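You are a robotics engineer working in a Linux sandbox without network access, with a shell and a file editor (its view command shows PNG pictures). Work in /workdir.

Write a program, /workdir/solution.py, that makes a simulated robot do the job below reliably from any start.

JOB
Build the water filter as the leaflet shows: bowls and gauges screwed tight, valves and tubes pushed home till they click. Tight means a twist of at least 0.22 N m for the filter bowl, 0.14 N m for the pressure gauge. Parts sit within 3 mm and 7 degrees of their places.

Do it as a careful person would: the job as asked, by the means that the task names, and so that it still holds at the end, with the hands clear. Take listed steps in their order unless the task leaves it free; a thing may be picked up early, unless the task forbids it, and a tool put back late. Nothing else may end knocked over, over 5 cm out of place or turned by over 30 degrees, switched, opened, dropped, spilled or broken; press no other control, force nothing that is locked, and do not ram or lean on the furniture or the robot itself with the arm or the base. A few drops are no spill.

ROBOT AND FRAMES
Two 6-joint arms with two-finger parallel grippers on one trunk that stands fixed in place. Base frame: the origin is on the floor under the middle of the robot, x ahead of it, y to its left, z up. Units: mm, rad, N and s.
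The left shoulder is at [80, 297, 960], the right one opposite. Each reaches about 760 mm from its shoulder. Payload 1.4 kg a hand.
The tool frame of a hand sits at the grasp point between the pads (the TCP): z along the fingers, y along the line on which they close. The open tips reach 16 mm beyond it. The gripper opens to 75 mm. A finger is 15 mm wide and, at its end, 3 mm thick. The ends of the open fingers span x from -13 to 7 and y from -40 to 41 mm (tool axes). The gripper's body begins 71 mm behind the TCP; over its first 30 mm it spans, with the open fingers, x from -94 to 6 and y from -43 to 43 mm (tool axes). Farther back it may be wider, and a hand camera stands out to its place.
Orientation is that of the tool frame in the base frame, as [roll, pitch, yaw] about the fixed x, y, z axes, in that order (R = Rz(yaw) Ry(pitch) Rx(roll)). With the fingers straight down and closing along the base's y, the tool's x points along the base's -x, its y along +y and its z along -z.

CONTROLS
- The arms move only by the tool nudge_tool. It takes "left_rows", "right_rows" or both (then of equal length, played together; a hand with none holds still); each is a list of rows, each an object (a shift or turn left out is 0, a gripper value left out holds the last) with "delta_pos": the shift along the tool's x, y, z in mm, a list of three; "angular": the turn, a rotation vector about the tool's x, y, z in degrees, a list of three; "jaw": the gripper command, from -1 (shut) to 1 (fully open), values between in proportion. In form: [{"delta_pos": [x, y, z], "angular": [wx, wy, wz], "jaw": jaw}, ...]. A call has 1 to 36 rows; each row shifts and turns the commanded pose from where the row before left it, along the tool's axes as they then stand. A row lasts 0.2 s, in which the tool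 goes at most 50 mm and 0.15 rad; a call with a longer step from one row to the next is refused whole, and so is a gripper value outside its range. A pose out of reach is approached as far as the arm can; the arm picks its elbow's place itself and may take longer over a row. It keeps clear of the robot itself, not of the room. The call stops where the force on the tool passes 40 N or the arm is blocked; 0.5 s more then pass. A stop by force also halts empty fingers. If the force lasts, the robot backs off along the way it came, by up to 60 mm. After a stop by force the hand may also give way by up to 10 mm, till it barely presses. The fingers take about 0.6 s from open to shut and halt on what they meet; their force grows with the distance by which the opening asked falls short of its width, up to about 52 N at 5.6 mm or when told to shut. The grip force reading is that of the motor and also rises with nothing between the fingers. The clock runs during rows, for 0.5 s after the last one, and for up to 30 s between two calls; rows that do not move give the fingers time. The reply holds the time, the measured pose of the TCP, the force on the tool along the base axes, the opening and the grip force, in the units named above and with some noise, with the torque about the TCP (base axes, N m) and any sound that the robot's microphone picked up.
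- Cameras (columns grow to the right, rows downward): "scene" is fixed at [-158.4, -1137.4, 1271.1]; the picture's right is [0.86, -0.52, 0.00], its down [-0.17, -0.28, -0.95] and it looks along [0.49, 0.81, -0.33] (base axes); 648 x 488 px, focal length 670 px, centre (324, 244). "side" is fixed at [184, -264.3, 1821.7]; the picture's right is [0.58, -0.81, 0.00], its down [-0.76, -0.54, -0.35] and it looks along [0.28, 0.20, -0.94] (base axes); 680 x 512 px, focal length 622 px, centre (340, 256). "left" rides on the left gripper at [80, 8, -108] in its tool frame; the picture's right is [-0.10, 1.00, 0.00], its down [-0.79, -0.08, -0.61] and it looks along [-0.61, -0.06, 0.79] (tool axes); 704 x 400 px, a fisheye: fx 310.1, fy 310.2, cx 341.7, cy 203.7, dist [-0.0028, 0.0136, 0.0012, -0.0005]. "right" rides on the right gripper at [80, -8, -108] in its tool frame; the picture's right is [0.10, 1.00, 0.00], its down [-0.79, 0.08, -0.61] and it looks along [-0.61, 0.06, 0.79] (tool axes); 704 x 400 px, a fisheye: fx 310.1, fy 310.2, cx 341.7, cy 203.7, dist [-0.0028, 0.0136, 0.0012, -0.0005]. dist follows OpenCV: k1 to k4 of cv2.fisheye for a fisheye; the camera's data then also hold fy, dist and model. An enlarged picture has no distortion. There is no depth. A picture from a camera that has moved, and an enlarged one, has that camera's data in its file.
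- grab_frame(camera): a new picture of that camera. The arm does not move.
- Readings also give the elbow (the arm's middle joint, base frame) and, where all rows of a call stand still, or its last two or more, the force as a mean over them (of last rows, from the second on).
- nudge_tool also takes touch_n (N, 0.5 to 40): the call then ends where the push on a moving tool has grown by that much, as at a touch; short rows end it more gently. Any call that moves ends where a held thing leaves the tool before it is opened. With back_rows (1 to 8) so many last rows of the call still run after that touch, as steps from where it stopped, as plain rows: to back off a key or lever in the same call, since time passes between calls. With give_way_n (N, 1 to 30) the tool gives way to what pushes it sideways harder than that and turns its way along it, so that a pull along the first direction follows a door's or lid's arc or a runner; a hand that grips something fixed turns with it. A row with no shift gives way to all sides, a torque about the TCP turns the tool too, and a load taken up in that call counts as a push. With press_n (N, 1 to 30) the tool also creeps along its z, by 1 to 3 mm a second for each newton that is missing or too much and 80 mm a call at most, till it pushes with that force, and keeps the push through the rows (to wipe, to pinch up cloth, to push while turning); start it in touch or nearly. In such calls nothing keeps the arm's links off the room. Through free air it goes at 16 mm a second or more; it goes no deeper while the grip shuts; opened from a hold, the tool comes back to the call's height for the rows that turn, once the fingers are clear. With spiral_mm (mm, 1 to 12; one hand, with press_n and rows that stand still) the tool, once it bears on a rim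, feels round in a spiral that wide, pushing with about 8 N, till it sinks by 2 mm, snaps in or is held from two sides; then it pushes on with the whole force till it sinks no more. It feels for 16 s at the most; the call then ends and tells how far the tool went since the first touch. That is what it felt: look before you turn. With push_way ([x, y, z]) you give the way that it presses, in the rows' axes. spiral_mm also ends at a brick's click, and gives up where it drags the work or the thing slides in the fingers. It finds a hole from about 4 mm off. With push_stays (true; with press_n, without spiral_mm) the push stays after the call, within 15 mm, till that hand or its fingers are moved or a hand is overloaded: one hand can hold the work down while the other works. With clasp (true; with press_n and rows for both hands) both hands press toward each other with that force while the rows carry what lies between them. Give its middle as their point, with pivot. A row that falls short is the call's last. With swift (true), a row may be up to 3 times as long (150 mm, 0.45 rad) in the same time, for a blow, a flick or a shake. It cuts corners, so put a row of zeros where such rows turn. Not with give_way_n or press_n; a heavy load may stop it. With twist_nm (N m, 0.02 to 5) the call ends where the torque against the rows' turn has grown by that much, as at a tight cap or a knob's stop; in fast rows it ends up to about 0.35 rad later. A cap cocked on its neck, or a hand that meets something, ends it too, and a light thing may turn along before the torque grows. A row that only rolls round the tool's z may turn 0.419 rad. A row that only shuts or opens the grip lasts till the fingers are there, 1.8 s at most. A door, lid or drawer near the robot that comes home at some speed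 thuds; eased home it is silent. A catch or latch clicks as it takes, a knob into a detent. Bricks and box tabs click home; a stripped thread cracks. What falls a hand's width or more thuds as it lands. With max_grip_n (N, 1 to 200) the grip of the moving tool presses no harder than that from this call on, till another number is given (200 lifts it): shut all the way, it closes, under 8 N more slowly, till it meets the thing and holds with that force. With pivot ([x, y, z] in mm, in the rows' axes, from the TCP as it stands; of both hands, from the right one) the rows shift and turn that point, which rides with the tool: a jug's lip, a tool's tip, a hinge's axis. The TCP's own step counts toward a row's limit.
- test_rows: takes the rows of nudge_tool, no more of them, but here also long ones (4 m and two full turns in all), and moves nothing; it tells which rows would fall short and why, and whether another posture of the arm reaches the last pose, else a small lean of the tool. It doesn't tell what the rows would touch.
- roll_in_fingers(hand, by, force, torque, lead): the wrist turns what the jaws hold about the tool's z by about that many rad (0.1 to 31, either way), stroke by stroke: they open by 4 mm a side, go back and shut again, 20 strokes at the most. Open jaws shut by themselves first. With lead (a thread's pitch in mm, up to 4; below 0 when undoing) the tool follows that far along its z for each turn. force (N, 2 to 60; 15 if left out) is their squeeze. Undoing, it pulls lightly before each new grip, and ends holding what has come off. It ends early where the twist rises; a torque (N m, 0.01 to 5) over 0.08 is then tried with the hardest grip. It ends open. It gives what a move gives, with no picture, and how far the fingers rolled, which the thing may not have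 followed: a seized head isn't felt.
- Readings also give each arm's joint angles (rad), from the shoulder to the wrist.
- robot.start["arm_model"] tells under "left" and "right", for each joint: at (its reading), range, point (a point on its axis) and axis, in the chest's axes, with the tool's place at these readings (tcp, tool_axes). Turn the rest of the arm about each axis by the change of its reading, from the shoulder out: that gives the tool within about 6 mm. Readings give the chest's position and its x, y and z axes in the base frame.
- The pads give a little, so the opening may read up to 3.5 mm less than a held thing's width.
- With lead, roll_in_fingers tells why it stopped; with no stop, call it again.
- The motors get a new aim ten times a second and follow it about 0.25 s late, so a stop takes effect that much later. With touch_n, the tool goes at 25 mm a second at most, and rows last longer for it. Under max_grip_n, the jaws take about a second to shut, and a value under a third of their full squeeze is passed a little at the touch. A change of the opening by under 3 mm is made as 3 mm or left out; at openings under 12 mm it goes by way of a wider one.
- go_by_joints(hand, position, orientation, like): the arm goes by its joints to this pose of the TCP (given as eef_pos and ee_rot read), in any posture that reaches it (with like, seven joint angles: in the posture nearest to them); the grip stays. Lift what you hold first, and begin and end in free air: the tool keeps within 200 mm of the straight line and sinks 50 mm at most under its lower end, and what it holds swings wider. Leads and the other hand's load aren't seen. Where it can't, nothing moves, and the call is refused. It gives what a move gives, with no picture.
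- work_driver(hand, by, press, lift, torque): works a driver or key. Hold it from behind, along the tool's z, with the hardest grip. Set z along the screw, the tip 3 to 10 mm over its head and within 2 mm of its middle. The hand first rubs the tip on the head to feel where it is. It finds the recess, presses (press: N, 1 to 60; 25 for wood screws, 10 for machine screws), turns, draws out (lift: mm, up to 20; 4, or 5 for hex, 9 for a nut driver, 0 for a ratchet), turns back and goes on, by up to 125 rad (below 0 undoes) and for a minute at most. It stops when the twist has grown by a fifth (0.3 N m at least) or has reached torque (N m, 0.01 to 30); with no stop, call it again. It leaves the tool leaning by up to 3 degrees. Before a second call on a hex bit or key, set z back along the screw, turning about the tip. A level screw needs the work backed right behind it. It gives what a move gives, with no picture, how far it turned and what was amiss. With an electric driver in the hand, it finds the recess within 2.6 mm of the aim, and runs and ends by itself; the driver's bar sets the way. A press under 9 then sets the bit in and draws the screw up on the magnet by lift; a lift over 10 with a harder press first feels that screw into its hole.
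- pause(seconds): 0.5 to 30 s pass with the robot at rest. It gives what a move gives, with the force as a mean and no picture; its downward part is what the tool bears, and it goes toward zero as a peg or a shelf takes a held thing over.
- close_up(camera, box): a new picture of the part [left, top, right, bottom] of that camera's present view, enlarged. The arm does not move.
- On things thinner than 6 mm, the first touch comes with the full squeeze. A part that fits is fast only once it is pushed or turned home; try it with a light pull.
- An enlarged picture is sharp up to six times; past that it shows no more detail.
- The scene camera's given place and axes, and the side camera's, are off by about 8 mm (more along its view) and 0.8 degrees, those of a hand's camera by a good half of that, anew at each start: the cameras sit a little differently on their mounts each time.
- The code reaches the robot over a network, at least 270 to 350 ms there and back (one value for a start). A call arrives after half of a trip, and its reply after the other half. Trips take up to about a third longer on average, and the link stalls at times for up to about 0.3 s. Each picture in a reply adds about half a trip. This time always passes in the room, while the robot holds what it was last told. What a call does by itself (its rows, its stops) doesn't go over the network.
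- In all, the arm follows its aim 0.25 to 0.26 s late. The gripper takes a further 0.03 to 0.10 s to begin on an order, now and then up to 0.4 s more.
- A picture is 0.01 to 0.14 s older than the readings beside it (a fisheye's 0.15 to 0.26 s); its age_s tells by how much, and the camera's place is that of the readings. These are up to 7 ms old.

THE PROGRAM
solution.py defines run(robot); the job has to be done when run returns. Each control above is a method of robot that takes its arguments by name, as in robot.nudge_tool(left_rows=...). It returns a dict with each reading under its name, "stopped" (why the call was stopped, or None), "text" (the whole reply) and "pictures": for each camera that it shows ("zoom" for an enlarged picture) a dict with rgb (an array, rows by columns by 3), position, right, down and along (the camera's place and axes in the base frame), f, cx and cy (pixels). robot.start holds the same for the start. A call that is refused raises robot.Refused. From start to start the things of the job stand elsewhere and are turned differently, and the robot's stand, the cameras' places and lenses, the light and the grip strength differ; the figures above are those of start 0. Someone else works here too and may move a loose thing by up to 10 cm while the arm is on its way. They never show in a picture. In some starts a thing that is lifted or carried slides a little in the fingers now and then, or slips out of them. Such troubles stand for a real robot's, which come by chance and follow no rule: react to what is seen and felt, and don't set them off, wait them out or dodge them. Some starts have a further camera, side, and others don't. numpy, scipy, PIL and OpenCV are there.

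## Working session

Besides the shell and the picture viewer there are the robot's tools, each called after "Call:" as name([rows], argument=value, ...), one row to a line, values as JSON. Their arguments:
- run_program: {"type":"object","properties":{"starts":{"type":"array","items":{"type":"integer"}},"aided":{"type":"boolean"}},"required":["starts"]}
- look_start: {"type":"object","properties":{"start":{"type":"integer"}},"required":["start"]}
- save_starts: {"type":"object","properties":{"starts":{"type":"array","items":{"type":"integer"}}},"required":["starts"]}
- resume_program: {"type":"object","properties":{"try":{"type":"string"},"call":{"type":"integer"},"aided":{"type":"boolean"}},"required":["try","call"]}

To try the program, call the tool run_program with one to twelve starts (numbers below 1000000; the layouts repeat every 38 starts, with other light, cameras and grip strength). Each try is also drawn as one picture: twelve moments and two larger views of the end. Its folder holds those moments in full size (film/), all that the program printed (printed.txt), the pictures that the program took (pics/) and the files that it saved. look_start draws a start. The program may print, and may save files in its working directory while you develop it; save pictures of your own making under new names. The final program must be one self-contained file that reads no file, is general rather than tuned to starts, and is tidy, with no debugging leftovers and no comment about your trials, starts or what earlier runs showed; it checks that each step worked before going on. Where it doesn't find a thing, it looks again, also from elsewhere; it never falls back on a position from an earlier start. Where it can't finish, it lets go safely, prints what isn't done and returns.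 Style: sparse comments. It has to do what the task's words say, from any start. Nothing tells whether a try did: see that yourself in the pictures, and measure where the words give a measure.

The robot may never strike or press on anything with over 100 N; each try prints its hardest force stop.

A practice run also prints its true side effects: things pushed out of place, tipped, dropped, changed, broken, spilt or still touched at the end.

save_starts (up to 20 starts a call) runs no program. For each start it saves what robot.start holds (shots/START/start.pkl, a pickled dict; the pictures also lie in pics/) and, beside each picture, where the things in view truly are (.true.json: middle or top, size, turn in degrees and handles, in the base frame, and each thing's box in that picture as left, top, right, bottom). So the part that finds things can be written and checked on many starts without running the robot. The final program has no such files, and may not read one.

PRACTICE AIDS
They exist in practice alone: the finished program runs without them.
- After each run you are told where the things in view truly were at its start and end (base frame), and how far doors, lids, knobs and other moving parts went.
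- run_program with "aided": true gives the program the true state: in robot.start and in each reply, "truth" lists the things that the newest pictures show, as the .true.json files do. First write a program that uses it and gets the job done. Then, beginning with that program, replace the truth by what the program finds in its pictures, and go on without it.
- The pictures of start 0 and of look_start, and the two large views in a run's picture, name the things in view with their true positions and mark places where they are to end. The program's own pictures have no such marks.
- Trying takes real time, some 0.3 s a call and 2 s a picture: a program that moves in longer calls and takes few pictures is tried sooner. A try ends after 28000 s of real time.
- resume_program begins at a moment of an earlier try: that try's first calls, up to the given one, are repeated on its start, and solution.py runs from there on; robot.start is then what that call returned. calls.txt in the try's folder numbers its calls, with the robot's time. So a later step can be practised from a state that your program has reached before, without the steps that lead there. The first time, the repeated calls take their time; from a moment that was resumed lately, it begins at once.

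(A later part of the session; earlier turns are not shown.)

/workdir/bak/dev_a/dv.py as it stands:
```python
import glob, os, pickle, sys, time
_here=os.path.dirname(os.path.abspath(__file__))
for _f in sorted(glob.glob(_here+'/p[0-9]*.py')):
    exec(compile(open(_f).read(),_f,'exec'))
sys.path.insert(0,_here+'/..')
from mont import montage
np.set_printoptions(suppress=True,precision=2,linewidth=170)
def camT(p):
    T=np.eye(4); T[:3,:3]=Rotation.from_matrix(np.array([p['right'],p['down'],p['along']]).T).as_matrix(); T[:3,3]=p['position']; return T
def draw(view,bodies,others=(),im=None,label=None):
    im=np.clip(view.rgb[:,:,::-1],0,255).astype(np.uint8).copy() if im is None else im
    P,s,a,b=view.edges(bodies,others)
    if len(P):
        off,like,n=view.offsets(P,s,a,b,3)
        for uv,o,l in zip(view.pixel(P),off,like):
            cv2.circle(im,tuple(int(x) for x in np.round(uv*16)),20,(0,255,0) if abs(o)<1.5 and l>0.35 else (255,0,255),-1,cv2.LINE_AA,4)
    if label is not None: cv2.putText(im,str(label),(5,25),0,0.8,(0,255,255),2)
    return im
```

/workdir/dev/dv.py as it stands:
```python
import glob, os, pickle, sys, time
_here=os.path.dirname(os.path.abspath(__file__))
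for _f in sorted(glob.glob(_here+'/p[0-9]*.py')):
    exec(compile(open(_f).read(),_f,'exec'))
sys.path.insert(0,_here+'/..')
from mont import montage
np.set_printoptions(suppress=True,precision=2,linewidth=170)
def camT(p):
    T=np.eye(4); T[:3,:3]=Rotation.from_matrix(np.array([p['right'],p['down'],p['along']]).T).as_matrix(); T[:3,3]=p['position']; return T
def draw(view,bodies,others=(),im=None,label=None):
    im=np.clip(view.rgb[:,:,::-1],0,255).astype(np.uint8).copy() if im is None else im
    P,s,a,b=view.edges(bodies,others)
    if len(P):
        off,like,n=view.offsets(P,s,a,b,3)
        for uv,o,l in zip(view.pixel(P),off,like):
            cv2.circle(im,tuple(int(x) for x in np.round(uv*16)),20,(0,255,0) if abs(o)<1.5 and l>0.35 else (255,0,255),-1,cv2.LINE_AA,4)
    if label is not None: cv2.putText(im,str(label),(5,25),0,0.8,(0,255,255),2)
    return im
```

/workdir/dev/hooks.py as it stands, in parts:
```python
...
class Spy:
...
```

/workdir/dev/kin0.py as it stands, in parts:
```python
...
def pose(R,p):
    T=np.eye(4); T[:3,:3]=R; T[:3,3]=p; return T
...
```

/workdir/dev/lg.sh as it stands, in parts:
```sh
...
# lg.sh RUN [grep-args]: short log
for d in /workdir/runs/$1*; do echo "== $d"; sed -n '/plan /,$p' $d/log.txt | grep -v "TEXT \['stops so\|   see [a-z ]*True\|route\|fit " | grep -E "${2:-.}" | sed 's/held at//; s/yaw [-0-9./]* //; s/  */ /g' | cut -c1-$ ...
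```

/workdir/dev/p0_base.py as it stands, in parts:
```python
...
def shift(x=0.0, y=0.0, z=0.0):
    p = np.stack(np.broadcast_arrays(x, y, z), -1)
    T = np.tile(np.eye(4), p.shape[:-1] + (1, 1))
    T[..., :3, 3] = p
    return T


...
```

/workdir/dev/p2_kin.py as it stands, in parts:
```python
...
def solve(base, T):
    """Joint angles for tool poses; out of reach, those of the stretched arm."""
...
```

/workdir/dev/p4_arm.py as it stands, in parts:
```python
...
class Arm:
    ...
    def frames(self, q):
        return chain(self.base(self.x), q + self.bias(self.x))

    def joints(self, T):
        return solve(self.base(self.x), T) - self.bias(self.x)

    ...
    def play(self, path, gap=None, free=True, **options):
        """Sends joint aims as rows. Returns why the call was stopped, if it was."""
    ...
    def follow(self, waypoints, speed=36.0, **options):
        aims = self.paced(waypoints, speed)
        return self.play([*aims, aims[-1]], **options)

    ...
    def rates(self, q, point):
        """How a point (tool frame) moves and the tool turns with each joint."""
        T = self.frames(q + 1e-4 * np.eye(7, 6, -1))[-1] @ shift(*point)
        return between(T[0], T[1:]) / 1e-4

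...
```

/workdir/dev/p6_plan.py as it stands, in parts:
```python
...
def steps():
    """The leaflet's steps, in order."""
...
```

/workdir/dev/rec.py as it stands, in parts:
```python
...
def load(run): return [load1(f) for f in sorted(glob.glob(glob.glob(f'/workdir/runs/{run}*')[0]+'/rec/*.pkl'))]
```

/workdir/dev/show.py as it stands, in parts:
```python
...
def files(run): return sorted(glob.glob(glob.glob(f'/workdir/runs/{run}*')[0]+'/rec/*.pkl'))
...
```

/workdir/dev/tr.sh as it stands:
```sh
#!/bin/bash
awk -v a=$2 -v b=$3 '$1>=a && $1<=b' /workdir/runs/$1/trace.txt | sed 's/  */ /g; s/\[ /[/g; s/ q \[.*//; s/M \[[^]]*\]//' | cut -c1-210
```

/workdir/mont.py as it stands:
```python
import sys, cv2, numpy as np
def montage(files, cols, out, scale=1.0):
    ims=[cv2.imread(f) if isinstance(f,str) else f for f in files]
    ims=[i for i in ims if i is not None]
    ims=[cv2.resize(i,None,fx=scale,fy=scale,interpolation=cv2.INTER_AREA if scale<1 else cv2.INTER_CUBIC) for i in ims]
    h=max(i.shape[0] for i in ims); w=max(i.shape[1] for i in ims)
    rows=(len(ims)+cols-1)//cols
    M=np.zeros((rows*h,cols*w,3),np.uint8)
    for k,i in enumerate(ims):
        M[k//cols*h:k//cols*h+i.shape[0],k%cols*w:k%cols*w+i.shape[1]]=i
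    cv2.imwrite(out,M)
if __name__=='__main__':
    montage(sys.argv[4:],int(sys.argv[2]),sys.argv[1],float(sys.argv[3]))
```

Call:
run_program(starts=[47,48], aided=true)

```text
start 47: the program ran to its end; ended at 336 s after 181 calls; force stops 0; side effects: none; picture: runs/050_start47/film.png
truly, at the start (base frame, mm): bowl gasket middle [415.0, 123.0, 755.0], turned -90.0 degrees; sediment cartridge middle [547.0, 271.0, 782.0], turned 92.0 degrees; bowl gasket middle [415.0, 35.0, 755.0], turned -90.0 degrees; carbon cartridge middle [418.0, 222.0, 782.0], turned 2.0 degrees; bowl gasket middle [415.0, -53.0, 755.0], turned -90.0 degrees; polishing cartridge middle [664.0, 442.0, 782.0], turned -134.0 degrees; filter bowl middle [550.0, -217.0, 767.0], turned -24.0 degrees; filter bowl middle [688.0, -281.0, 767.0], turned 64.0 degrees; filter bowl middle [399.0, -422.0, 767.0], turned -133.0 degrees; pressure gauge middle [584.0, 375.0, 757.0], turned 19.0 degrees; inlet valve middle [710.0, 326.0, 751.0], turned -92.0 degrees; inlet tube middle [492.0, -330.0, 781.0], turned -90.0 degrees; pressure gauge middle [449.0, 359.0, 757.0], turned 1.0 degrees; outlet valve middle [484.0, -42.0, 751.0], turned -173.0 degrees; outlet tube middle [548.0, -330.0, 781.0], turned -90.0 degrees
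truly, at the end (base frame, mm): bowl gasket middle [415.0, 123.0, 755.0], turned -90.0 degrees; sediment cartridge middle [547.0, 271.0, 782.0], turned 92.0 degrees; bowl gasket middle [415.0, 35.0, 755.0], turned -90.0 degrees; carbon cartridge middle [418.0, 222.0, 782.0], turned 2.0 degrees; bowl gasket middle [415.0, -53.0, 755.0], turned -90.0 degrees; polishing cartridge middle [664.0, 442.0, 782.0], turned -134.0 degrees; filter bowl middle [550.0, -217.0, 767.0], turned -24.0 degrees; filter bowl middle [688.0, -281.0, 767.0], turned 64.0 degrees; filter bowl middle [399.0, -422.0, 767.0], turned -133.0 degrees; pressure gauge middle [584.0, 375.0, 757.0], turned 19.0 degrees; inlet valve middle [710.0, 326.0, 751.0], turned -92.0 degrees; inlet tube middle [492.0, -330.0, 781.0], turned -90.0 degrees; pressure gauge middle [449.0, 359.0, 757.0], turned 1.0 degrees; outlet valve middle [484.0, -42.0, 751.0], turned -173.0 degrees; outlet tube middle [548.0, -330.0, 781.0], turned -90.0 degrees

start 48: the program ran to its end; ended at 327 s after 181 calls; force stops 0; side effects: none; picture: runs/050_start48/film.png
truly, at the start (base frame, mm): bowl gasket middle [415.0, 73.0, 755.0], turned -90.0 degrees; sediment cartridge middle [467.0, 189.0, 782.0], turned -72.0 degrees; bowl gasket middle [415.0, -15.0, 755.0], turned -90.0 degrees; carbon cartridge middle [438.0, 269.0, 782.0], turned -159.0 degrees; bowl gasket middle [415.0, -103.0, 755.0], turned -90.0 degrees; polishing cartridge middle [508.0, 269.0, 782.0], turned -126.0 degrees; filter bowl middle [675.0, -309.0, 767.0], turned 146.0 degrees; filter bowl middle [417.0, -200.0, 767.0], turned 15.0 degrees; filter bowl middle [545.0, -308.0, 767.0], turned -20.0 degrees; pressure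 gauge middle [602.0, 305.0, 757.0], turned 74.0 degrees; inlet valve middle [574.0, 469.0, 751.0], turned -99.0 degrees; inlet tube middle [492.0, -380.0, 781.0], turned -90.0 degrees; pressure gauge middle [736.0, 283.0, 757.0], turned -166.0 degrees; outlet valve middle [386.0, -303.0, 751.0], turned -98.0 degrees; outlet tube middle [548.0, -380.0, 781.0], turned -90.0 degrees
truly, at the end (base frame, mm): bowl gasket middle [415.0, 73.0, 755.0], turned -90.0 degrees; sediment cartridge middle [467.0, 189.0, 782.0], turned -72.0 degrees; bowl gasket middle [415.0, -15.0, 755.0], turned -90.0 degrees; carbon cartridge middle [438.0, 269.0, 782.0], turned -159.0 degrees; bowl gasket middle [415.0, -103.0, 755.0], turned -90.0 degrees; polishing cartridge middle [508.0, 269.0, 782.0], turned -126.0 degrees; filter bowl middle [675.0, -309.0, 767.0], turned 146.0 degrees; filter bowl middle [417.0, -200.0, 767.0], turned 15.0 degrees; filter bowl middle [545.0, -308.0, 767.0], turned -20.0 degrees; pressure gauge middle [602.0, 305.0, 757.0], turned 74.0 degrees; inlet valve middle [574.0, 469.0, 751.0], turned -99.0 degrees; inlet tube middle [492.0, -380.0, 781.0], turned -90.0 degrees; pressure gauge middle [736.0, 283.0, 757.0], turned -166.0 degrees; outlet valve middle [386.0, -303.0, 751.0], turned -98.0 degrees; outlet tube middle [548.0, -380.0, 781.0], turned -90.0 degrees
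```

```bash
cd /workdir/dev; OMP_NUM_THREADS=1 python3 - <<'E'
from hooks import *
o=pickle.load(open('../runs/050_start47/steps.pkl','rb'))
for i,(rows,tail,j,ch,c0,qb,qa,F) in enumerate(o):
    if i%36<16 and i//36 in (0,2,3): print(rows,tail,'ch',(ch[:3]/DEG).round(2),'moved',((qa-qb)[:4]/DEG).round(2),'lag',((c0+ch-qa)[:4]/DEG).round(2),F)
for s in (47,48):
  o=pickle.load(open(f'../runs/050_start{s}/steps.pkl','rb'))
  for g in range(5):
    G=o[g*36:g*36+36]; lag=np.array([(c0+ch-qa)[:4]/DEG for _,_,j,ch,c0,qb,qa,F in G]); mv=np.array([(qa-qb-ch)[:4]/DEG for _,_,j,ch,c0,qb,qa,F in G])
    print(s,G[0][:2],'lag mean',lag.mean(0),'sd',lag.std(0),'step err sd',mv.std(0))
E
```

```text
1 1 ch [0.  0.  0.2] moved [ 0.09 -0.03  0.05 -0.06] lag [-0.1  -0.    0.34 -0.65] [-1.1, -0.2, 1.2]
1 1 ch [-0.6  0.   0. ] moved [-0.69 -0.12  1.14 -0.64] lag [-0.01  0.12 -0.79 -0.01] [1.0, 1.1, 0.1]
1 1 ch [ 0.   0.  -0.6] moved [ 0.15  0.22 -1.22 -0.1 ] lag [-0.16 -0.1  -0.17  0.1 ] [5.1, 3.7, 1.7]
1 1 ch [ 0.   0.  -0.2] moved [-0.03  0.22 -1.26  0.46] lag [-0.13 -0.32  0.89 -0.36] [-9.1, -4.1, -3.7]
1 1 ch [ 0.   0.  -0.2] moved [ 0.06 -0.22  0.77 -0.2 ] lag [-0.19 -0.1  -0.08 -0.16] [-3.9, -2.2, -2.6]
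1 1 ch [0.  0.  0.2] moved [-0.12 -0.13  0.85 -0.2 ] lag [-0.07  0.03 -0.73  0.04] [9.0, 5.4, 2.3]
1 1 ch [0.1 0.  0. ] moved [ 0.05 -0.2   0.32 -0.34] lag [-0.02  0.23 -1.05  0.38] [5.8, 3.7, 1.8]
1 1 ch [0.  0.  0.6] moved [0.02 0.14 0.08 0.13] lag [-0.04  0.09 -0.53  0.26] [-1.6, -1.4, -2.4]
1 1 ch [ 0.  -0.6  0. ] moved [ 0.01 -0.2  -0.58  0.21] lag [-0.05 -0.31  0.06  0.05] [5.0, 3.2, 0.4]
1 1 ch [-0.6  0.   0. ] moved [-0.59  0.04 -0.18  0.03] lag [-0.07 -0.35  0.24  0.01] [3.2, 2.2, 0.8]
1 1 ch [0.  0.1 0. ] moved [ 0.01 -0.03  0.06 -0.02] lag [-0.07 -0.22  0.18  0.04] [5.9, 3.0, 2.2]
1 1 ch [ 0.  -0.1  0. ] moved [ 0.01  0.02 -0.06  0.04] lag [-0.08 -0.34  0.25 -0.  ] [-0.9, 0.1, -2.2]
1 1 ch [0.6 0.  0. ] moved [ 0.37 -0.13  0.17 -0.15] lag [ 0.15 -0.22  0.08  0.14] [-3.4, -1.7, -3.4]
1 1 ch [0.2 0.  0. ] moved [ 0.3   0.17 -0.92  0.23] lag [ 0.05 -0.38  1.   -0.09] [-7.2, -4.2, -3.9]
1 1 ch [ 0.  -0.1  0. ] moved [ 0.11 -0.22  0.45 -0.12] lag [-0.06 -0.27  0.56  0.03] [5.3, 2.7, 2.2]
1 1 ch [0.2 0.  0. ] moved [ 0.18  0.07 -0.09  0.03] lag [-0.05 -0.33  0.65  0.  ] [-1.2, -0.4, -0.5]
10 1 ch [ 0.   0.  -0.6] moved [ 0.13 -0.05  0.03 -0.09] lag [ 0.04 -0.71  0.63 -0.68] [9.1, 4.0, 1.6]
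10 1 ch [-0.1  0.   0. ] moved [-0.19 -0.46  0.77 -0.65] lag [ 0.13 -0.25 -0.14 -0.03] [-3.7, -1.0, -2.4]
10 1 ch [0.2 0.  0. ] moved [ 0.18  0.16 -0.05  0.23] lag [ 0.15 -0.42 -0.09 -0.26] [7.7, 4.7, 1.9]
10 1 ch [0.  0.  0.2] moved [ 0.1  -0.26  0.62 -0.37] lag [ 0.06 -0.15 -0.51  0.1 ] [9.7, 4.7, 2.8]
10 1 ch [0.  0.  0.1] moved [-0.03 -0.44  0.82 -0.48] lag [ 0.09  0.29 -1.23  0.58] [-3.1, -1.6, -2.2]
10 1 ch [-0.1  0.   0. ] moved [-0.1   0.2  -1.33  0.26] lag [0.09 0.09 0.1  0.32] [-8.9, -5.3, -3.9]
10 1 ch [ 0.  -0.1  0. ] moved [-0.12  0.14 -0.27  0.13] lag [ 0.21 -0.15  0.37  0.19] [-8.7, -4.5, -4.1]
10 1 ch [ 0.    0.   -0.35] moved [ 0.1  -0.14  0.84 -0.01] lag [ 0.11 -0.01 -0.82  0.2 ] [-2.6, -1.0, -2.3]
10 1 ch [ 0.   0.  -0.1] moved [ 0.08  0.19 -1.    0.16] lag [ 0.03 -0.2   0.08  0.03] [0.1, -0.2, -0.9]
10 1 ch [0.  0.  0.6] moved [-0.11 -0.11  0.74 -0.22] lag [ 0.13 -0.09 -0.06  0.25] [3.0, 1.5, 1.4]
10 1 ch [ 0.   -0.35  0.  ] moved [ 0.04  0.01 -0.77  0.47] lag [ 0.09 -0.45  0.71 -0.22] [-6.0, -3.1, -3.7]
10 1 ch [ 0.   0.  -0.2] moved [-0.12 -0.09  0.67  0.02] lag [ 0.22 -0.36 -0.16 -0.24] [4.9, 3.1, -0.6]
10 1 ch [-0.1  0.   0. ] moved [ 0.01  0.13 -0.54  0.12] lag [ 0.1  -0.49  0.38 -0.36] [-3.8, -1.7, -2.0]
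10 1 ch [ 0.  -0.1  0. ] moved [-0.08 -0.02 -0.8   0.01] lag [ 0.18 -0.57  1.18 -0.37] [-6.3, -3.2, -2.9]
10 1 ch [0.  0.1 0. ] moved [ 0.03 -0.22  1.03 -0.24] lag [ 0.15 -0.25  0.14 -0.13] [4.7, 3.1, 2.1]
10 1 ch [0.  0.  0.2] moved [-0.03  0.05 -0.07  0.14] lag [ 0.19 -0.3   0.41 -0.27] [6.8, 3.8, 2.6]
1 4 ch [0.  0.  0.1] moved [ 0.05 -0.24  0.93 -0.23] lag [ 0.1   0.71 -2.08  0.76] [9.2, 4.0, 2.9]
1 4 ch [0.   0.   0.35] moved [-0.07  0.11  0.24  0.06] lag [ 0.17  0.6  -1.96  0.69] [8.3, 4.2, 2.0]
1 4 ch [ 0.   -0.35  0.  ] moved [-0.   -0.08 -0.65 -0.08] lag [ 0.17  0.33 -1.31  0.77] [-0.5, -0.5, -1.8]
1 4 ch [0.  0.  0.2] moved [0.01 0.04 0.17 0.07] lag [ 0.17  0.28 -1.28  0.7 ] [7.8, 5.1, 2.3]
1 4 ch [-0.6  0.   0. ] moved [-0.7  -0.31  0.26 -0.12] lag [ 0.27  0.59 -1.55  0.83] [-3.0, -1.1, -2.5]
1 4 ch [0.  0.  0.6] moved [-0.09  0.1  -0.24  0.19] lag [ 0.36  0.49 -0.71  0.64] [2.0, 1.4, 2.0]
1 4 ch [0.  0.6 0. ] moved [ 0.01  0.05  0.75 -0.16] lag [ 0.35  1.03 -1.46  0.8 ] [-0.5, 0.8, 0.5]
1 4 ch [ 0.    0.   -0.35] moved [ 0.12  0.47 -0.69  0.21] lag [ 0.23  0.57 -1.11  0.59] [2.8, 1.7, 2.4]
1 4 ch [0.  0.2 0. ] moved [-0.01 -0.07  0.42 -0.05] lag [ 0.24  0.84 -1.53  0.64] [2.8, 1.1, 1.3]
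1 4 ch [-0.35  0.    0.  ] moved [-0.4   0.15 -0.52  0.1 ] lag [ 0.29  0.69 -1.01  0.54] [-8.1, -4.5, -3.4]
1 4 ch [0.  0.1 0. ] moved [ 0.02  0.05 -0.01 -0.04] lag [ 0.27  0.75 -1.    0.57] [-8.7, -3.5, -3.2]
1 4 ch [ 0.   0.  -0.6] moved [ 0.04  0.3  -0.99 -0.13] lag [ 0.23  0.44 -0.61  0.7 ] [-3.0, -1.0, -1.3]
1 4 ch [0.   0.   0.35] moved [-0.03  0.03  0.22  0.04] lag [ 0.25  0.42 -0.48  0.66] [-9.0, -4.5, -3.0]
1 4 ch [ 0.   0.  -0.2] moved [ 0.04  0.14 -0.42  0.33] lag [ 0.21  0.27 -0.26  0.32] [-8.1, -5.8, -3.4]
1 4 ch [ 0.   0.  -0.2] moved [ 0.02 -0.05  0.78  0.03] lag [ 0.19  0.33 -1.23  0.29] [9.2, 4.3, 1.7]
1 4 ch [ 0.   0.  -0.1] moved [ 0.01  0.01 -0.31 -0.11] lag [ 0.19  0.32 -1.02  0.41] [-3.2, -1.6, -1.9]
47 (1, 1) lag mean [-0.03  0.02 -0.11  0.03] sd [0.06 0.24 0.58 0.25] step err sd [0.08 0.14 0.54 0.19]
47 (4, 1) lag mean [ 0.06 -0.18  0.26 -0.16] sd [0.06 0.36 0.78 0.35] step err sd [0.06 0.29 0.84 0.28]
47 (10, 1) lag mean [ 0.17 -0.09 -0.22  0.11] sd [0.08 0.28 0.6  0.31] step err sd [0.08 0.25 0.76 0.27]
47 (1, 4) lag mean [ 0.22  0.56 -1.28  0.54] sd [0.06 0.27 0.54 0.19] step err sd [0.06 0.26 0.55 0.14]
47 (1, 0) lag mean [ 0.17  0.66 -1.25  0.51] sd [0.06 0.24 0.61 0.2 ] step err sd [0.05 0.2  0.55 0.18]
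48 (1, 1) lag mean [ 0.02 -0.01 -0.2   0.05] sd [0.08 0.26 0.39 0.2 ] step err sd [0.07 0.2  0.42 0.2 ]
48 (4, 1) lag mean [ 0.02 -0.17  0.06 -0.01] sd [0.08 0.2  0.46 0.18] step err sd [0.06 0.22 0.53 0.2 ]
48 (10, 1) lag mean [-0.05 -0.2  -0.17  0.08] sd [0.07 0.23 0.57 0.27] step err sd [0.05 0.22 0.55 0.27]
48 (1, 4) lag mean [-0.09  0.32 -1.08  0.51] sd [0.06 0.22 0.31 0.15] step err sd [0.07 0.23 0.4  0.17]
48 (1, 0) lag mean [-0.07  0.23 -0.82  0.32] sd [0.04 0.21 0.41 0.21] step err sd [0.05 0.21 0.48 0.15]
```

```bash
cd /workdir; cat > solution.py <<'F'
import sys
sys.path.insert(0,'/workdir/dev')
from hooks import *
def run(robot):
    r=Spy(robot); b=Job(r); a=b.arms[0]; out={}
    for el in (0.7,1.0,1.4):
        q0=np.array([0.5,1.19-el/2,el,0,0.04,0.09]); q0[3]=2.75-q0[1]-q0[2]
        a.follow([q0]); T0=a.frames(q0)[-1]
        J=a.rates(q0,(0,0,0))[:3,:3]
        ups={'line8':a.joints(shift(z=8)@T0)-q0,'creep8':np.r_[np.linalg.solve(J.T,8*Z),0,0,0],
             'wrist':np.r_[np.linalg.solve(J.T,6*Z-a.rates(q0,(0,0,0))[3,:3]*1.5*DEG),1.5*DEG,0,0],'line16':a.joints(shift(z=16)@T0)-q0}
        for name,up in ups.items():
            res=[]
            for k in range(14):
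                a.play([q0+u*up for u in (0.5,1,1,0.75,0.5,0.25,0.08,0,0)],free=False)
                res.append(np.r_[(rz(-0.5)@a.T)[:3,3]-(rz(-0.5)@T0)[:3,3],(a.q-q0)/DEG])
            out[el,name]=np.array(res)
    pickle.dump(out,open('steps.pkl','wb'))
F
```

```text
(no output)
```

Call:
run_program(starts=[47], aided=true)

```text
start 47: the program ran to its end; ended at 459 s after 171 calls; force stops 0; side effects: none; picture: runs/051_start47/film.png
truly, at the start (base frame, mm): bowl gasket middle [415.0, 123.0, 755.0], turned -90.0 degrees; sediment cartridge middle [547.0, 271.0, 782.0], turned 92.0 degrees; bowl gasket middle [415.0, 35.0, 755.0], turned -90.0 degrees; carbon cartridge middle [418.0, 222.0, 782.0], turned 2.0 degrees; bowl gasket middle [415.0, -53.0, 755.0], turned -90.0 degrees; polishing cartridge middle [664.0, 442.0, 782.0], turned -134.0 degrees; filter bowl middle [550.0, -217.0, 767.0], turned -24.0 degrees; filter bowl middle [688.0, -281.0, 767.0], turned 64.0 degrees; filter bowl middle [399.0, -422.0, 767.0], turned -133.0 degrees; pressure gauge middle [584.0, 375.0, 757.0], turned 19.0 degrees; inlet valve middle [710.0, 326.0, 751.0], turned -92.0 degrees; inlet tube middle [492.0, -330.0, 781.0], turned -90.0 degrees; pressure gauge middle [449.0, 359.0, 757.0], turned 1.0 degrees; outlet valve middle [484.0, -42.0, 751.0], turned -173.0 degrees; outlet tube middle [548.0, -330.0, 781.0], turned -90.0 degrees
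truly, at the end (base frame, mm): bowl gasket middle [415.0, 123.0, 755.0], turned -90.0 degrees; sediment cartridge middle [547.0, 271.0, 782.0], turned 92.0 degrees; bowl gasket middle [415.0, 35.0, 755.0], turned -90.0 degrees; carbon cartridge middle [418.0, 222.0, 782.0], turned 2.0 degrees; bowl gasket middle [415.0, -53.0, 755.0], turned -90.0 degrees; polishing cartridge middle [664.0, 442.0, 782.0], turned -134.0 degrees; filter bowl middle [550.0, -217.0, 767.0], turned -24.0 degrees; filter bowl middle [688.0, -281.0, 767.0], turned 64.0 degrees; filter bowl middle [399.0, -422.0, 767.0], turned -133.0 degrees; pressure gauge middle [584.0, 375.0, 757.0], turned 19.0 degrees; inlet valve middle [710.0, 326.0, 751.0], turned -92.0 degrees; inlet tube middle [492.0, -330.0, 781.0], turned -90.0 degrees; pressure gauge middle [449.0, 359.0, 757.0], turned 1.0 degrees; outlet valve middle [484.0, -42.0, 751.0], turned -173.0 degrees; outlet tube middle [548.0, -330.0, 781.0], turned -90.0 degrees
```

```bash
cd /workdir/dev; OMP_NUM_THREADS=1 python3 - <<'E'
from hooks import *
o=pickle.load(open('../runs/051_start47/steps.pkl','rb'))
for k,v in o.items(): print(k,'mean',v[:,:3].mean(0),'sd',v[:,:3].std(0),'dsd/1.41',np.diff(v[:,:3],axis=0).std(0)/1.41,'q sd',v[:,3:].std(0))
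print(o[0.7,'line8'][:,:7]); print(o[1.4,'line16'][:,:7])
E
```

```text
(0.7, 'line8') mean [-3.44 -0.55 -3.15] sd [0.86 0.22 1.2 ] dsd/1.41 [0.63 0.15 0.95] q sd [0.05 0.34 0.62 0.3  0.04 0.04]
(0.7, 'creep8') mean [-2.57 -0.93 -0.45] sd [1.08 0.17 1.42] dsd/1.41 [1.09 0.17 1.  ] q sd [0.06 0.22 0.46 0.18 0.05 0.04]
(0.7, 'wrist') mean [-4.08 -0.96 -5.2 ] sd [0.49 0.14 1.41] dsd/1.41 [0.54 0.15 1.39] q sd [0.04 0.19 0.49 0.32 0.06 0.04]
(0.7, 'line16') mean [-4.15 -0.67 -5.04] sd [0.47 0.17 0.88] dsd/1.41 [0.44 0.15 1.16] q sd [0.06 0.22 0.49 0.28 0.02 0.04]
(1.0, 'line8') mean [-2.55  0.89 -1.69] sd [0.41 0.13 1.03] dsd/1.41 [0.35 0.14 0.88] q sd [0.05 0.09 0.24 0.13 0.02 0.02]
(1.0, 'creep8') mean [-1.64  0.84 -1.61] sd [1.05 0.15 1.48] dsd/1.41 [1.14 0.17 1.38] q sd [0.06 0.14 0.45 0.26 0.05 0.04]
(1.0, 'wrist') mean [-1.97  0.91 -3.12] sd [0.56 0.08 1.27] dsd/1.41 [0.62 0.09 1.32] q sd [0.03 0.11 0.32 0.2  0.03 0.04]
(1.0, 'line16') mean [-2.43  0.9  -4.5 ] sd [0.6  0.12 0.96] dsd/1.41 [0.74 0.12 0.99] q sd [0.04 0.07 0.24 0.12 0.02 0.03]
(1.4, 'line8') mean [-1.09  0.23 -0.78] sd [0.57 0.11 0.92] dsd/1.41 [0.62 0.13 0.93] q sd [0.06 0.08 0.22 0.18 0.04 0.04]
(1.4, 'creep8') mean [-0.21  0.27 -1.84] sd [0.98 0.11 0.98] dsd/1.41 [1.14 0.11 0.72] q sd [0.04 0.18 0.31 0.17 0.04 0.03]
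(1.4, 'wrist') mean [-1.56  0.15 -2.98] sd [0.77 0.13 0.97] dsd/1.41 [0.53 0.16 0.62] q sd [0.04 0.06 0.24 0.11 0.04 0.04]
(1.4, 'line16') mean [-1.23  0.05 -2.4 ] sd [0.81 0.2  0.98] dsd/1.41 [0.67 0.18 0.99] q sd [0.08 0.09 0.28 0.13 0.03 0.05]
[[-2.36 -0.19 -2.99  0.04  0.68 -0.73  1.11]
 [-2.42 -0.29 -3.31  0.01  0.63 -0.59  1.02]
 [-2.19 -0.3  -4.24  0.01  0.61 -0.35  0.8 ]
 [-3.69 -0.83 -4.67 -0.07  0.15  0.43  0.59]
 [-2.89 -0.94 -2.1  -0.03  0.32 -0.34  0.95]
 [-4.08 -0.71 -4.57 -0.03 -0.01  0.7   0.48]
 [-3.81 -0.68 -4.67 -0.02 -0.13  0.97  0.22]
 [-2.61 -0.67 -3.3  -0.04  0.28  0.08  0.59]
 [-3.2  -0.42 -2.89  0.05  0.29 -0.05  0.82]
 [-4.61 -0.27 -3.07  0.12 -0.07  0.46  0.78]
 [-4.34 -0.64 -2.66 -0.02 -0.02  0.32  0.82]
 [-4.84 -0.65 -3.77 -0.03 -0.6   1.62 -0.01]
 [-4.11 -0.49 -1.59  0.03 -0.09  0.33  0.75]
 [-2.96 -0.65 -0.3   0.04  0.13 -0.32  0.95]]
[[-2.41 -0.25 -3.04 -0.13 -0.27  1.08 -0.57]
 [-1.65 -0.17 -2.27 -0.07 -0.33  1.01 -0.67]
 [-2.02  0.01 -3.76 -0.   -0.27  1.27 -0.87]
 [-1.83  0.05 -3.2   0.02 -0.24  1.11 -0.74]
 [-1.79 -0.33 -3.08 -0.13 -0.23  1.07 -0.71]
 [-0.57  0.15 -1.12  0.04 -0.15  0.57 -0.47]
 [-2.03  0.2  -3.54  0.02 -0.17  1.08 -0.67]
 [-0.29  0.12 -1.47  0.01 -0.08  0.58 -0.54]
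 [-1.91  0.38 -3.21  0.17 -0.15  1.   -0.61]
 [-1.6   0.04 -3.19  0.02 -0.19  1.05 -0.74]
 [-0.37 -0.15 -1.32 -0.08 -0.1   0.57 -0.51]
 [-0.05  0.24 -0.71  0.08 -0.04  0.36 -0.37]
 [-0.24  0.13 -1.37  0.03 -0.07  0.54 -0.52]
 [-0.4   0.23 -2.3   0.08 -0.03  0.71 -0.66]]
```

```bash
cd /workdir; for s in 38 39 40 41 42 44 45 46 47 48; do echo -n "$s: "; awk '/entered/{for(i=1;i<=NF;i++) if($i=="entered") k=$(i+1); printf "%s:%s ", substr(k,1,4), $(NF-1)} /TROUBLE/{printf "!! "} END{print ""}' runs/049_start$s/log.txt; done; grep -h NUDGED runs/049_*/log.txt | cut -c1-130 | head -40
```

```text
38: gask:8 !! gask:20 !! !! 
39: gask:15 gask:14 !! !! !! 
40: gask:13 gask:24 gask:15 sedi:12 carb:13 poli:18 bowl:24 bowl:27 bowl:25 !! gaug:10 !! !! gaug:9 inle:13 outl:21 inle:26 outl:25 
41: gask:38 !! !! gask:23 !! !! !! !! !! 
42: gask:11 gask:35 gask:14 !! !! sedi:9 carb:26 poli:18 bowl:32 bowl:27 bowl:16 gaug:9 gaug:27 inle:11 outl:10 inle:120 outl:12 
44: !! gask:18 gask:37 !! !! !! gask:17 sedi:19 !! poli:13 !! carb:15 bowl:16 bowl:15 bowl:29 !! gaug:28 !! !! 
45: gask:16 gask:70 gask:12 sedi:22 carb:13 poli:14 bowl:25 !! bowl:23 bowl:19 gaug:27 gaug:15 inle:20 outl:16 inle:39 outl:33 
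46: gask:41 gask:23 gask:34 sedi:131 carb:10 poli:17 bowl:15 !! bowl:15 !! bowl:14 gaug:106 !! !! !! 
47: !! !! !! !! !! 
48: gask:12 gask:23 gask:30 sedi:17 carb:13 poli:26 bowl:10 bowl:19 !! !! bowl:19 !! gaug:13 gaug:20 inle:11 outl:34 inle:12 outl:14 
[ 631  1332s]    NUDGED polishing cartridge [  9. -80.  92.] by [-2.  0.  0.] yaw 0.0 tilt 0
[ 249   500s]    NUDGED polishing cartridge [-84.  99.  42.] by [ 9. -6.  1.] yaw 3.0 tilt 1
[ 250   501s]    NUDGED polishing cartridge [-75.  93.  43.] by [ 1. -2.  0.] yaw 1.0 tilt 2
[ 255   511s]    NUDGED polishing cartridge [-74.  91.  43.] by [-1. -2.  0.] yaw 1.0 tilt 1
[ 283   570s]    NUDGED polishing cartridge [-75.  89.  43.] by [4. 4. 1.] yaw -6.0 tilt 7
[ 291   581s]    NUDGED polishing cartridge [-71.  93.  44.] by [-4. -2. -2.] yaw -1.0 tilt 0
[ 293   584s]    NUDGED polishing cartridge [-75.  91.  42.] by [4. 0. 2.] yaw 0.0 tilt 5
[ 298   593s]    NUDGED polishing cartridge [-71.  91.  44.] by [-4.  0. -2.] yaw 0.0 tilt 0
[ 332   665s]    NUDGED polishing cartridge [-75.  91.  42.] by [ 5. -5.  3.] yaw 1.0 tilt 12
[ 337   673s]    NUDGED polishing cartridge [-70.  86.  45.] by [-7.  5. -3.] yaw 1.0 tilt 0
[ 339   677s]    NUDGED polishing cartridge [-77.  91.  42.] by [6. 0. 2.] yaw 0.0 tilt 8
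[ 341   682s]    NUDGED polishing cartridge [-71.  91.  44.] by [-5.  0. -2.] yaw 0.0 tilt 0
[ 561  1222s]    NUDGED bowl gasket [ 8. 81. 33.] by [0. 0. 0.] yaw -2.0 tilt 0
[ 647  1429s]    NUDGED filter bowl [-75. 283.  27.] by [17. -1.  0.] yaw -1.0 tilt 91
[ 164   346s]    NUDGED carbon cartridge [-79.  17.  42.] by [5. 3. 1.] yaw -3.0 tilt 2
[ 165   349s]    NUDGED carbon cartridge [-74.  20.  43.] by [-2.  2. -1.] yaw -3.0 tilt 0
[ 507   988s]    NUDGED sediment cartridge [ 8. 80. 92.] by [-1.  0.  0.] yaw 3.0 tilt 0
[ 666  1366s]    NUDGED carbon cartridge [ 8.  1. 92.] by [-2. -1.  1.] yaw 0.0 tilt 3
[ 686  1409s]    NUDGED carbon cartridge [ 6.  0. 93.] by [ 2.  0. -1.] yaw 0.0 tilt 0
[ 885  1750s]    NUDGED filter bowl [-36. 294.  27.] by [25. -8.  0.] yaw -169.0 tilt 91
[ 916  1792s]    NUDGED filter bowl [  2.   0. 209.] by [ 5.  0. -3.] yaw -131.0 tilt 1
[1442  2598s]    NUDGED leaflet [189.   0. 133.] by [2. 0. 0.] yaw 0.0 tilt 0
[ 738  1619s]    NUDGED bowl gasket [ 8.  0. 33.] by [0. 0. 0.] yaw -2.0 tilt 0
[ 783  1706s]    NUDGED polishing cartridge [  8. -80.  92.] by [-1.  0.  0.] yaw -2.0 tilt 0
```

```bash
cd /workdir; g(){ awk -v a=$2 -v b=$3 '{n=substr($0,2,4)+0} n>=a && n<=b' runs/$1/log.txt | grep -v "TEXT \['stops so\|route" | sed 's/held at//; s/yaw [-0-9./]* //; s/M \[[^]]*\]//; s/array//; s/  */ /g' | cut -c1-${4:-160}; }; grep -n "TROUBLE" runs/049_start44/log.txt; g 049_start44 70 135 | head -60
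```

```text
27:[ 101   218s] TROUBLE Trouble the gasket slipped out of the fingers
75:[ 228   455s] TROUBLE Trouble the gasket slipped out of the fingers
89:[ 261   521s] TROUBLE Trouble the gasket slipped out of the fingers
110:[ 300   597s] TROUBLE Trouble the gasket slipped out of the fingers
165:[ 418   843s] TROUBLE Trouble the carbon cartridge is not as it was
192:[ 474   946s] TROUBLE Trouble the carbon cartridge is not as it was
369:[ 969  1888s] TROUBLE Trouble the gauge is not as it was
474:[1461  2621s] TROUBLE Trouble no gauge can be taken
484:[1562  2764s] TROUBLE Abort 
[ 70 156s] see bowl True (([-122.8, -274.8, 26.6]), 'err [-1.2 -2. -0.4] tilt 89.2/91')
[ 71 160s] see inlet tube True (([ -74.4, -365.1, 41.3]), 'err [-1.4 -0.1 0.3] tilt 0.3/0')
[ 72 162s] see outlet tube True (([ -18.3, -365.5, 41.3]), 'err [-1.3 -0.5 0.3] tilt 0.3/0')
[ 76 173s] see outlet valve True (([-156.3, -413.6, 9. ]), 'err [0.3 1.8 1.9] tilt 89.8/90')
[ 80 181s] see bowl True (([ 127.6, -289.4, 26.4]), 'err [ 0.6 -1.3 -0.6] tilt 90.6/91')
[ 80 181s] surveyed; lost []
[ 80 183s] plan gasket at [-150. 87. 15.] c8.2 right h3 t25 45 seat 2.0s
[ 83 190s] see gasket True (([-150.9, 0.1, 15.3]), 'err [-0.9 0.1 0.3] tilt 0.5/0')
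[ 83 190s] see polishing cartridge True (([-85.5, 99.7, 44.4]), 'err [-1.5 0.7 2.4] tilt 0.3/0')
[ 83 190s] see gauge True (([-74.5, 219.8, 14.6]), 'err [ 0.6 0.8 -0.9] tilt 1.0/0')
[ 83 190s] see gasket True (([-150.7, 88. , 15.2]), 'err [-0.7 -0. 0.2] tilt 0.3/0')
[ 87 197s] see gasket True (([-149.5, 89.6, 15.1]), 'err [0.5 1.6 0.1] tilt 0.5/0')
[ 88 199s] see gasket True (([-149.6, 89.5, 15. ]), 'err [ 0.4 1.5 -0. ] tilt 0.8/0')
[ 94 207s] grip F [-4.2 -2.8 4.6] gap 53.7 grip 3.5
[ 100 215s] grip F [ 0.9 0.7 -1.5] gap 51.2 grip 4.8
[ 101 218s] STOP nudge_tool stopped in row 6 (right hand): the held thing left the tool; the commanded pose is now the measured one
[ 101 218s] TROUBLE Trouble the gasket slipped out of the fingers
[ 108 233s] see gasket True (([-148.3, 90.2, 14.6]), 'err [ 0.7 -0.8 -0.4] tilt 0.3/0')
[ 108 234s] plan gasket at [-151. 0. 15.] c4.2 right h3 t20 90 seat 1.5s
[ 112 244s] see gasket True (([-150.6, -88.4, 15. ]), 'err [-0.6 -0.4 0. ] tilt 0.5/0')
[ 112 245s] see gasket True (([-148.9, 90.4, 14.8]), 'err [ 0.1 -0.6 -0.2] tilt 0.2/0')
[ 112 245s] see polishing cartridge True (([-84.9, 98.1, 44.3]), 'err [-0.9 -0.9 2.3] tilt 0.3/0')
[ 112 245s] see gasket True (([-150.5, -0.2, 15.2]), 'err [-0.5 -0.2 0.2] tilt 0.5/0')
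[ 116 252s] see gasket True (([-149.2, 0.5, 15. ]), 'err [ 0.8 0.5 -0. ] tilt 0.6/0')
[ 117 254s] see gasket True (([-149.2, 0.4, 15. ]), 'err [ 0.8 0.4 -0. ] tilt 0.8/0')
[ 123 264s] grip F [-1.1 -1.3 2.3] gap 32.6 grip 5.8
[ 129 279s] see_held 0.9850746268656716 [ 7.9 0.4 53.1] lean [0.3 0. ] err [ 1. 0.4 -0.9] tilt 0.3/0
```

```bash
cd /workdir; cat > dev/g.sh <<'E'
#!/bin/bash
# g.sh RUN_startS from to [regex] [width]
awk -v a=$2 -v b=$3 '{n=substr($0,2,4)+0} n>=a && n<=b' /workdir/runs/$1/log.txt | grep -v "TEXT \['stops so\|route" | grep -E "${4:-.}" | sed 's/held at//; s/yaw [-0-9./]* //; s/M \[[^]]*\]//; s/array//; s/ [ 0-9]*s\]/]/; s/  */ /g; s/; the commanded pose.*//' | cut -c1-${5:-150}
E
chmod +x dev/g.sh; dev/g.sh 049_start44 200 345 "plan|grip|NUDG|TROUB|STOP|entered"; dev/g.sh 049_start44 405 476 "plan|grip|NUDG|TROUB|STOP|entered|carbon"; dev/g.sh 049_start44 950 1000
```

```text
[] entered gasket 37 calls
[] lower to 7.0 got [-2.3 -1.6 9.3] F [-5. -0.9 1.6] gap 54.9 grip 5.1
[] plan gasket at [-149. 90. 15.] c9.0 right h3 t30 52 seat 1.3s
[] grip F [2.3 1.4 5. ] gap 48.6 grip 4.2
[] grip F [ 2.7 1.9 -0.7] gap 45.6 grip 7.6
[] STOP nudge_tool stopped in row 6 (right hand): the held thing left the tool
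[] TROUBLE Trouble the gasket slipped out of the fingers
[] plan gasket at [-151. 91. 15.] c8.8 right h3 t25 308 seat 2.2s
[] NUDGED polishing cartridge [-84. 99. 42.] by [ 9. -6. 1.] tilt 1
[] NUDGED polishing cartridge [-75. 93. 43.] by [ 1. -2. 0.] tilt 2
[] grip F [-1.2 0.7 2.1] gap 51.7 grip 4.0
[] NUDGED polishing cartridge [-74. 91. 43.] by [-1. -2. 0.] tilt 1
[] grip F [ 4.6 4.1 -0.6] gap 42.3 grip 6.1
[] STOP nudge_tool stopped in row 6 (right hand): the held thing left the tool
[] TROUBLE Trouble the gasket slipped out of the fingers
[] plan gasket at [-146. 93. 15.] c11.7 right h3 t25 30 seat 1.8s
[] plan gasket at [-148. 94. 15.] c9.2 right h3 t25 52 seat 4.3s
[] NUDGED polishing cartridge [-75. 89. 43.] by [4. 4. 1.] tilt 7
[] NUDGED polishing cartridge [-71. 93. 44.] by [-4. -2. -2.] tilt 0
[] grip F [-0.5 -0.3 2. ] gap 49.8 grip 6.2
[] NUDGED polishing cartridge [-75. 91. 42.] by [4. 0. 2.] tilt 5
[] NUDGED polishing cartridge [-71. 91. 44.] by [-4. 0. -2.] tilt 0
[] grip F [-3.4 -0.3 0.9] gap 43.9 grip 6.3
[] STOP nudge_tool stopped in row 6 (right hand): the held thing left the tool
[] TROUBLE Trouble the gasket slipped out of the fingers
[] plan gasket at [-140. 94. 15.] c12.7 left h3 t30 292 seat 1.5s
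[] NUDGED polishing cartridge [-75. 91. 42.] by [ 5. -5. 3.] tilt 12
[] NUDGED polishing cartridge [-70. 86. 45.] by [-7. 5. -3.] tilt 0
[] grip F [ 1.9 -2.7 0.9] gap 44.9 grip 6.6
[] NUDGED polishing cartridge [-77. 91. 42.] by [6. 0. 2.] tilt 8
[] NUDGED polishing cartridge [-71. 91. 44.] by [-5. 0. -2.] tilt 0
[] grip F [-1.2 -3.2 0. ] gap 36.4 grip 6.0
[] entered sediment cartridge 19 calls
[] lower to -3.0 got [ 0.9 -0.1 2.5] F [ 1.5 -0.8 2.1] gap 33.5 grip 56.6
[] push 6.0 z 50.2 F [-1.4 0.9 -2.1] gap 33.5 grip 57.2
[] plan carbon cartridge at [ 34. 255. 44.] c3.3 left h68 t60 285 seat 0.6s
[] see carbon cartridge True (([ 34.8, 255.7, 43.4]), 'err [0.8 2.7 1.4] tilt 0.7/0')
[] see carbon cartridge False 
[] TROUBLE Trouble the carbon cartridge is not as it was
[] see carbon cartridge True (([ 32.9, 255.1, 43.8]), 'err [-1.1 2.1 1.8] tilt 0.5/0')
[] plan polishing cartridge at [-77. 89. 45.] c2.6 right h68 t20 0 seat 1.4s
[] grip F [1.6 2.5 1.2] gap 33.2 grip 56.5
[] lower to 6.1 got [-1.2 0.4 11. ] F [-10.8 -2.7 -0.8] gap 33.2 grip 57.3
[] entered polishing cartridge 13 calls
[] lower to -3.0 got [-1.5 0. 1.6] F [-1.8 0.2 4.8] gap 33.2 grip 57.2
[] push 6.0 z 50.6 F [-5.2 -1.4 2.9] gap 33.2 grip 56.9
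[] plan carbon cartridge at [ 33. 255. 44.] c3.3 left h68 t60 285 seat 0.5s
[] see carbon cartridge True (([ 34.3, 255.7, 43.7]), 'err [0.3 2.7 1.7] tilt 0.4/0')
[] see carbon cartridge False 
[] TROUBLE Trouble the carbon cartridge is not as it was
[] grip F [ 2.4 0.2 -0.4] gap 33.0 grip 28.1
[] twist 0.52 F [-7. -4.5 1.3] gap 33.0 grip 27.0
[] grip F [-5.5 0.6 0.1] gap 33.0 grip 28.1
[] twist 0.44 F [-4. -5.8 1.2] gap 33.0 grip 27.6
[] check bowl True [0. 0. 0. 0. 0. 0.] TRUE [ 8. -80. 100.] tilt 0 want [ 8.5 -80. 99.5]
[] plan gauge at [-75. 220. 15.] c3.0 left h26 t45 0 seat 1.0s
[] see inlet valve True (([-26.5, 320.8, 8.2]), 'err [-2.8 3.3 1.3] tilt 89.6/90')
[] see gauge False 
[] see gauge True (([-75. , 220.4, 14.6]), 'err [ 0. 1.3 -0.9] tilt 1.0/0')
[] see gauge False 
[] TROUBLE Trouble the gauge is not as it was
[] see gauge False 
```

```bash
cd /workdir; sed -i 's/s\/ \[ 0-9\]\*s\\\]\/\]\/;/s\/ *[0-9]*s\\]\/]\/;/' dev/g.sh; cat dev/g.sh; dev/g.sh 049_start44 962 1470 "gauge|TROUB|STOP|NUDG" | head -50; cat dev/show.py
```

```text
#!/bin/bash
# g.sh RUN_startS from to [regex] [width]
awk -v a=$2 -v b=$3 '{n=substr($0,2,4)+0} n>=a && n<=b' /workdir/runs/$1/log.txt | grep -v "TEXT \['stops so\|route" | grep -E "${4:-.}" | sed 's/held at//; s/yaw [-0-9./]* //; s/M \[[^]]*\]//; s/array//; s/ *[0-9]*s\]/]/; s/  */ /g; s/; the commanded pose.*//' | cut -c1-${5:-150}
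[ 962] plan gauge at [-75. 220. 15.] c3.0 left h26 t45 0 seat 1.0s
[ 966] see gauge False 
[ 966] see gauge True (([-75. , 220.4, 14.6]), 'err [ 0. 1.3 -0.9] tilt 1.0/0')
[ 969] see gauge False 
[ 969] TROUBLE Trouble the gauge is not as it was
[ 999] see gauge False 
[1022] see gauge False 
[1026] see gauge False 
[1030] see gauge False 
[1034] see gauge False 
[1035] see gauge False 
[1053] see gauge False 
[1060] see gauge False 
[1065] see gauge False 
[1071] plan gauge at [-151. 288. 16.] c2.9 right h26 t40 15 seat 0.5s
[1074] see gauge True (([-152.2, 288.1, 15.6]), 'err [-1.2 1.1 0.1] tilt 0.1/0')
[1077] see gauge True (([-152. , 288.2, 15.9]), 'err [-1. 1.2 0.4] tilt 0.6/0')
[1079] see gauge True (([-151.9, 288.3, 16.1]), 'err [-0.9 1.3 0.6] tilt 0.5/0')
[1118] entered gauge 28 calls
[1364] check gauge True [0. 0. 0. 0. 0. 0.] TRUE [ 29. -148. 47.] tilt 0 want [ 29.2 -148. 47. ]
[1421] see gauge False 
[1439] see gauge False 
[1443] see gauge False 
[1447] see gauge False 
[1455] see gauge False 
[1461] TROUBLE Trouble no gauge can be taken
[1468] see gauge False 
import sys,pickle,glob,cv2,numpy as np
sys.path.insert(0,'/workdir')
from mont import montage
# show.py RUN cols scale ids...   (an id picks the last picture at or before that call; suffix r = raw)
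def load(f):
    d=pickle.load(open(f,'rb')); d['pic']['rgb']=cv2.imdecode(d['jpg'],1)[:,:,::-1].copy(); return d
def files(run): return sorted(glob.glob(glob.glob(f'/workdir/runs/{run}*')[0]+'/rec/*.pkl'))
if __name__=='__main__':
    ims=[]
    for a in sys.argv[4:]:
        run,a=a.split(':') if ':' in a else (sys.argv[1],a)
        f=[f for f in files(run) if int(f[-8:-4])<=int(a.rstrip('r'))][-1]; d=load(f)
        im=np.clip(d['pic']['rgb']*np.float32(d['balance'])*1.15,0,255).astype(np.uint8)[:,:,::-1].copy()
        if not a.endswith('r'):
            best={}
            for x in d['fits']:
                if x[0] not in best or x[1]>best[x[0]][1] or x[0]=='manifold': best[x[0]]=x
            for k,(name,share,count,uv,ok) in enumerate(best.values()):
                for p,o in zip(uv,ok): cv2.circle(im,tuple(int(x) for x in np.round(p*16)),22,(0,255,0) if o else (255,0,255),-1,cv2.LINE_AA,4)
                cv2.putText(im,f'{name} {share:.2f} {count}',(5,55+22*k),0,0.65,(0,255,255),2)
        cv2.putText(im,f'{d["n"]} {d["hand"]}',(5,28),0,0.9,(0,255,255),2); ims.append(im)
    montage(ims,int(sys.argv[2]),'/tmp/m.png',float(sys.argv[3]))
```

```bash
cd /workdir; dev/tr.sh 049_start44 962 975; python3 dev/show.py 049_start44 3 0.62 88r 255r 418 966 969 1468 ; cd dev; python3 - <<'E'
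from show import *
for n in (966,969,999,1468):
    f=[f for f in files('049_start44') if int(f[-8:-4])<=n][-1]; d=load(f)
    print(n,[(t['name'],np.array(t['centre'])-d['M'],t['tilt']) for t in d['truth'] if 'gauge' in t['name']])
E
```

```text
963 r follow<travel<use 18 at [-325.9 -336.9 359.4] moved [-312.1 -277.2 165.4 12. 9.8 2.5] short [-2.2 3.6 0. 0.6 -0. 0.5] F [2.3 -1.1 2.8]  gap 49.0 grip 0.1 room 25.0
964 l follow<travel<face 18 at [-56.6 248. 143.4] moved [268.6 -322.4 -217. -16.9 10.6 6.7] short [-1.3 0.5 -2.5 0.5 0. 0.2] F [-4.6 2.5 0.9]  gap 48.3 grip 0.1 room 25.0
967 l follow<travel<take 16 at [-115.2 221.2 62.5] moved [-57.6 -27.2 -80.2 23.3 -34.4 -48.3] short [2.7 -0.1 3.7 0.2 -1. -0.2] F [3.2 -2.3 -2.1]  gap 53.2 grip 0.1 room 25.0
970 l relax<back_off<withdraw 2 at [-115.5 221.3 62.5] moved [0.4 -0.4 -0.2 0. 0.1 -0. ] short [-0.2 0.2 0.6 -0.1 -0.1 0. ] F [-0.2 0.1 -1.7]  gap 53.2 grip 0.1 room 25.0
971 l follow<back_off<withdraw 7 at [-117.1 222.1 100.7] moved [-1.7 0.8 38.3 0.2 0.2 -0.1] short [-0.4 -0.1 1.5 0.1 0.2 -0.4] F [0.5 -0.7 -3.5]  gap 53.2 grip 0.1 room 25.0
972 r relax<back_off<withdraw 2 at [-326.4 -337. 358.8] moved [-0.5 -0.1 -0.6 0.3 -0. 0. ] short [0.3 0.1 0.8 -0.3 -0. -0. ] F [-0.9 1.6 -3.9]  gap 49.0 grip 0.0 room 25.0
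973 l follow<travel<face 15 at [-116.4 198.9 226.9] moved [0.8 -23.2 126.2 -21.6 29.7 50.1] short [-1. 0.5 -2.1 -0.3 0.9 0.6] F [-6.5 3.2 -2.3]  gap 53.2 grip 0.1 room 25.0
966 [('pressure gauge', array([-75., 219.,  17.]), 0), ('pressure gauge', array([-151.,  287.,   17.]), 0)]
969 [('pressure gauge', array([-150.,  221.,   20.]), 90), ('pressure gauge', array([-151.,  287.,   17.]), 0)]
999 [('pressure gauge', array([-150.,  221.,   20.]), 90), ('pressure gauge', array([-151.,  287.,   17.]), 0)]
1468 [('pressure gauge', array([-150.,  221.,   20.]), 90), ('pressure gauge', array([  29., -148.,   47.]), 0)]
```

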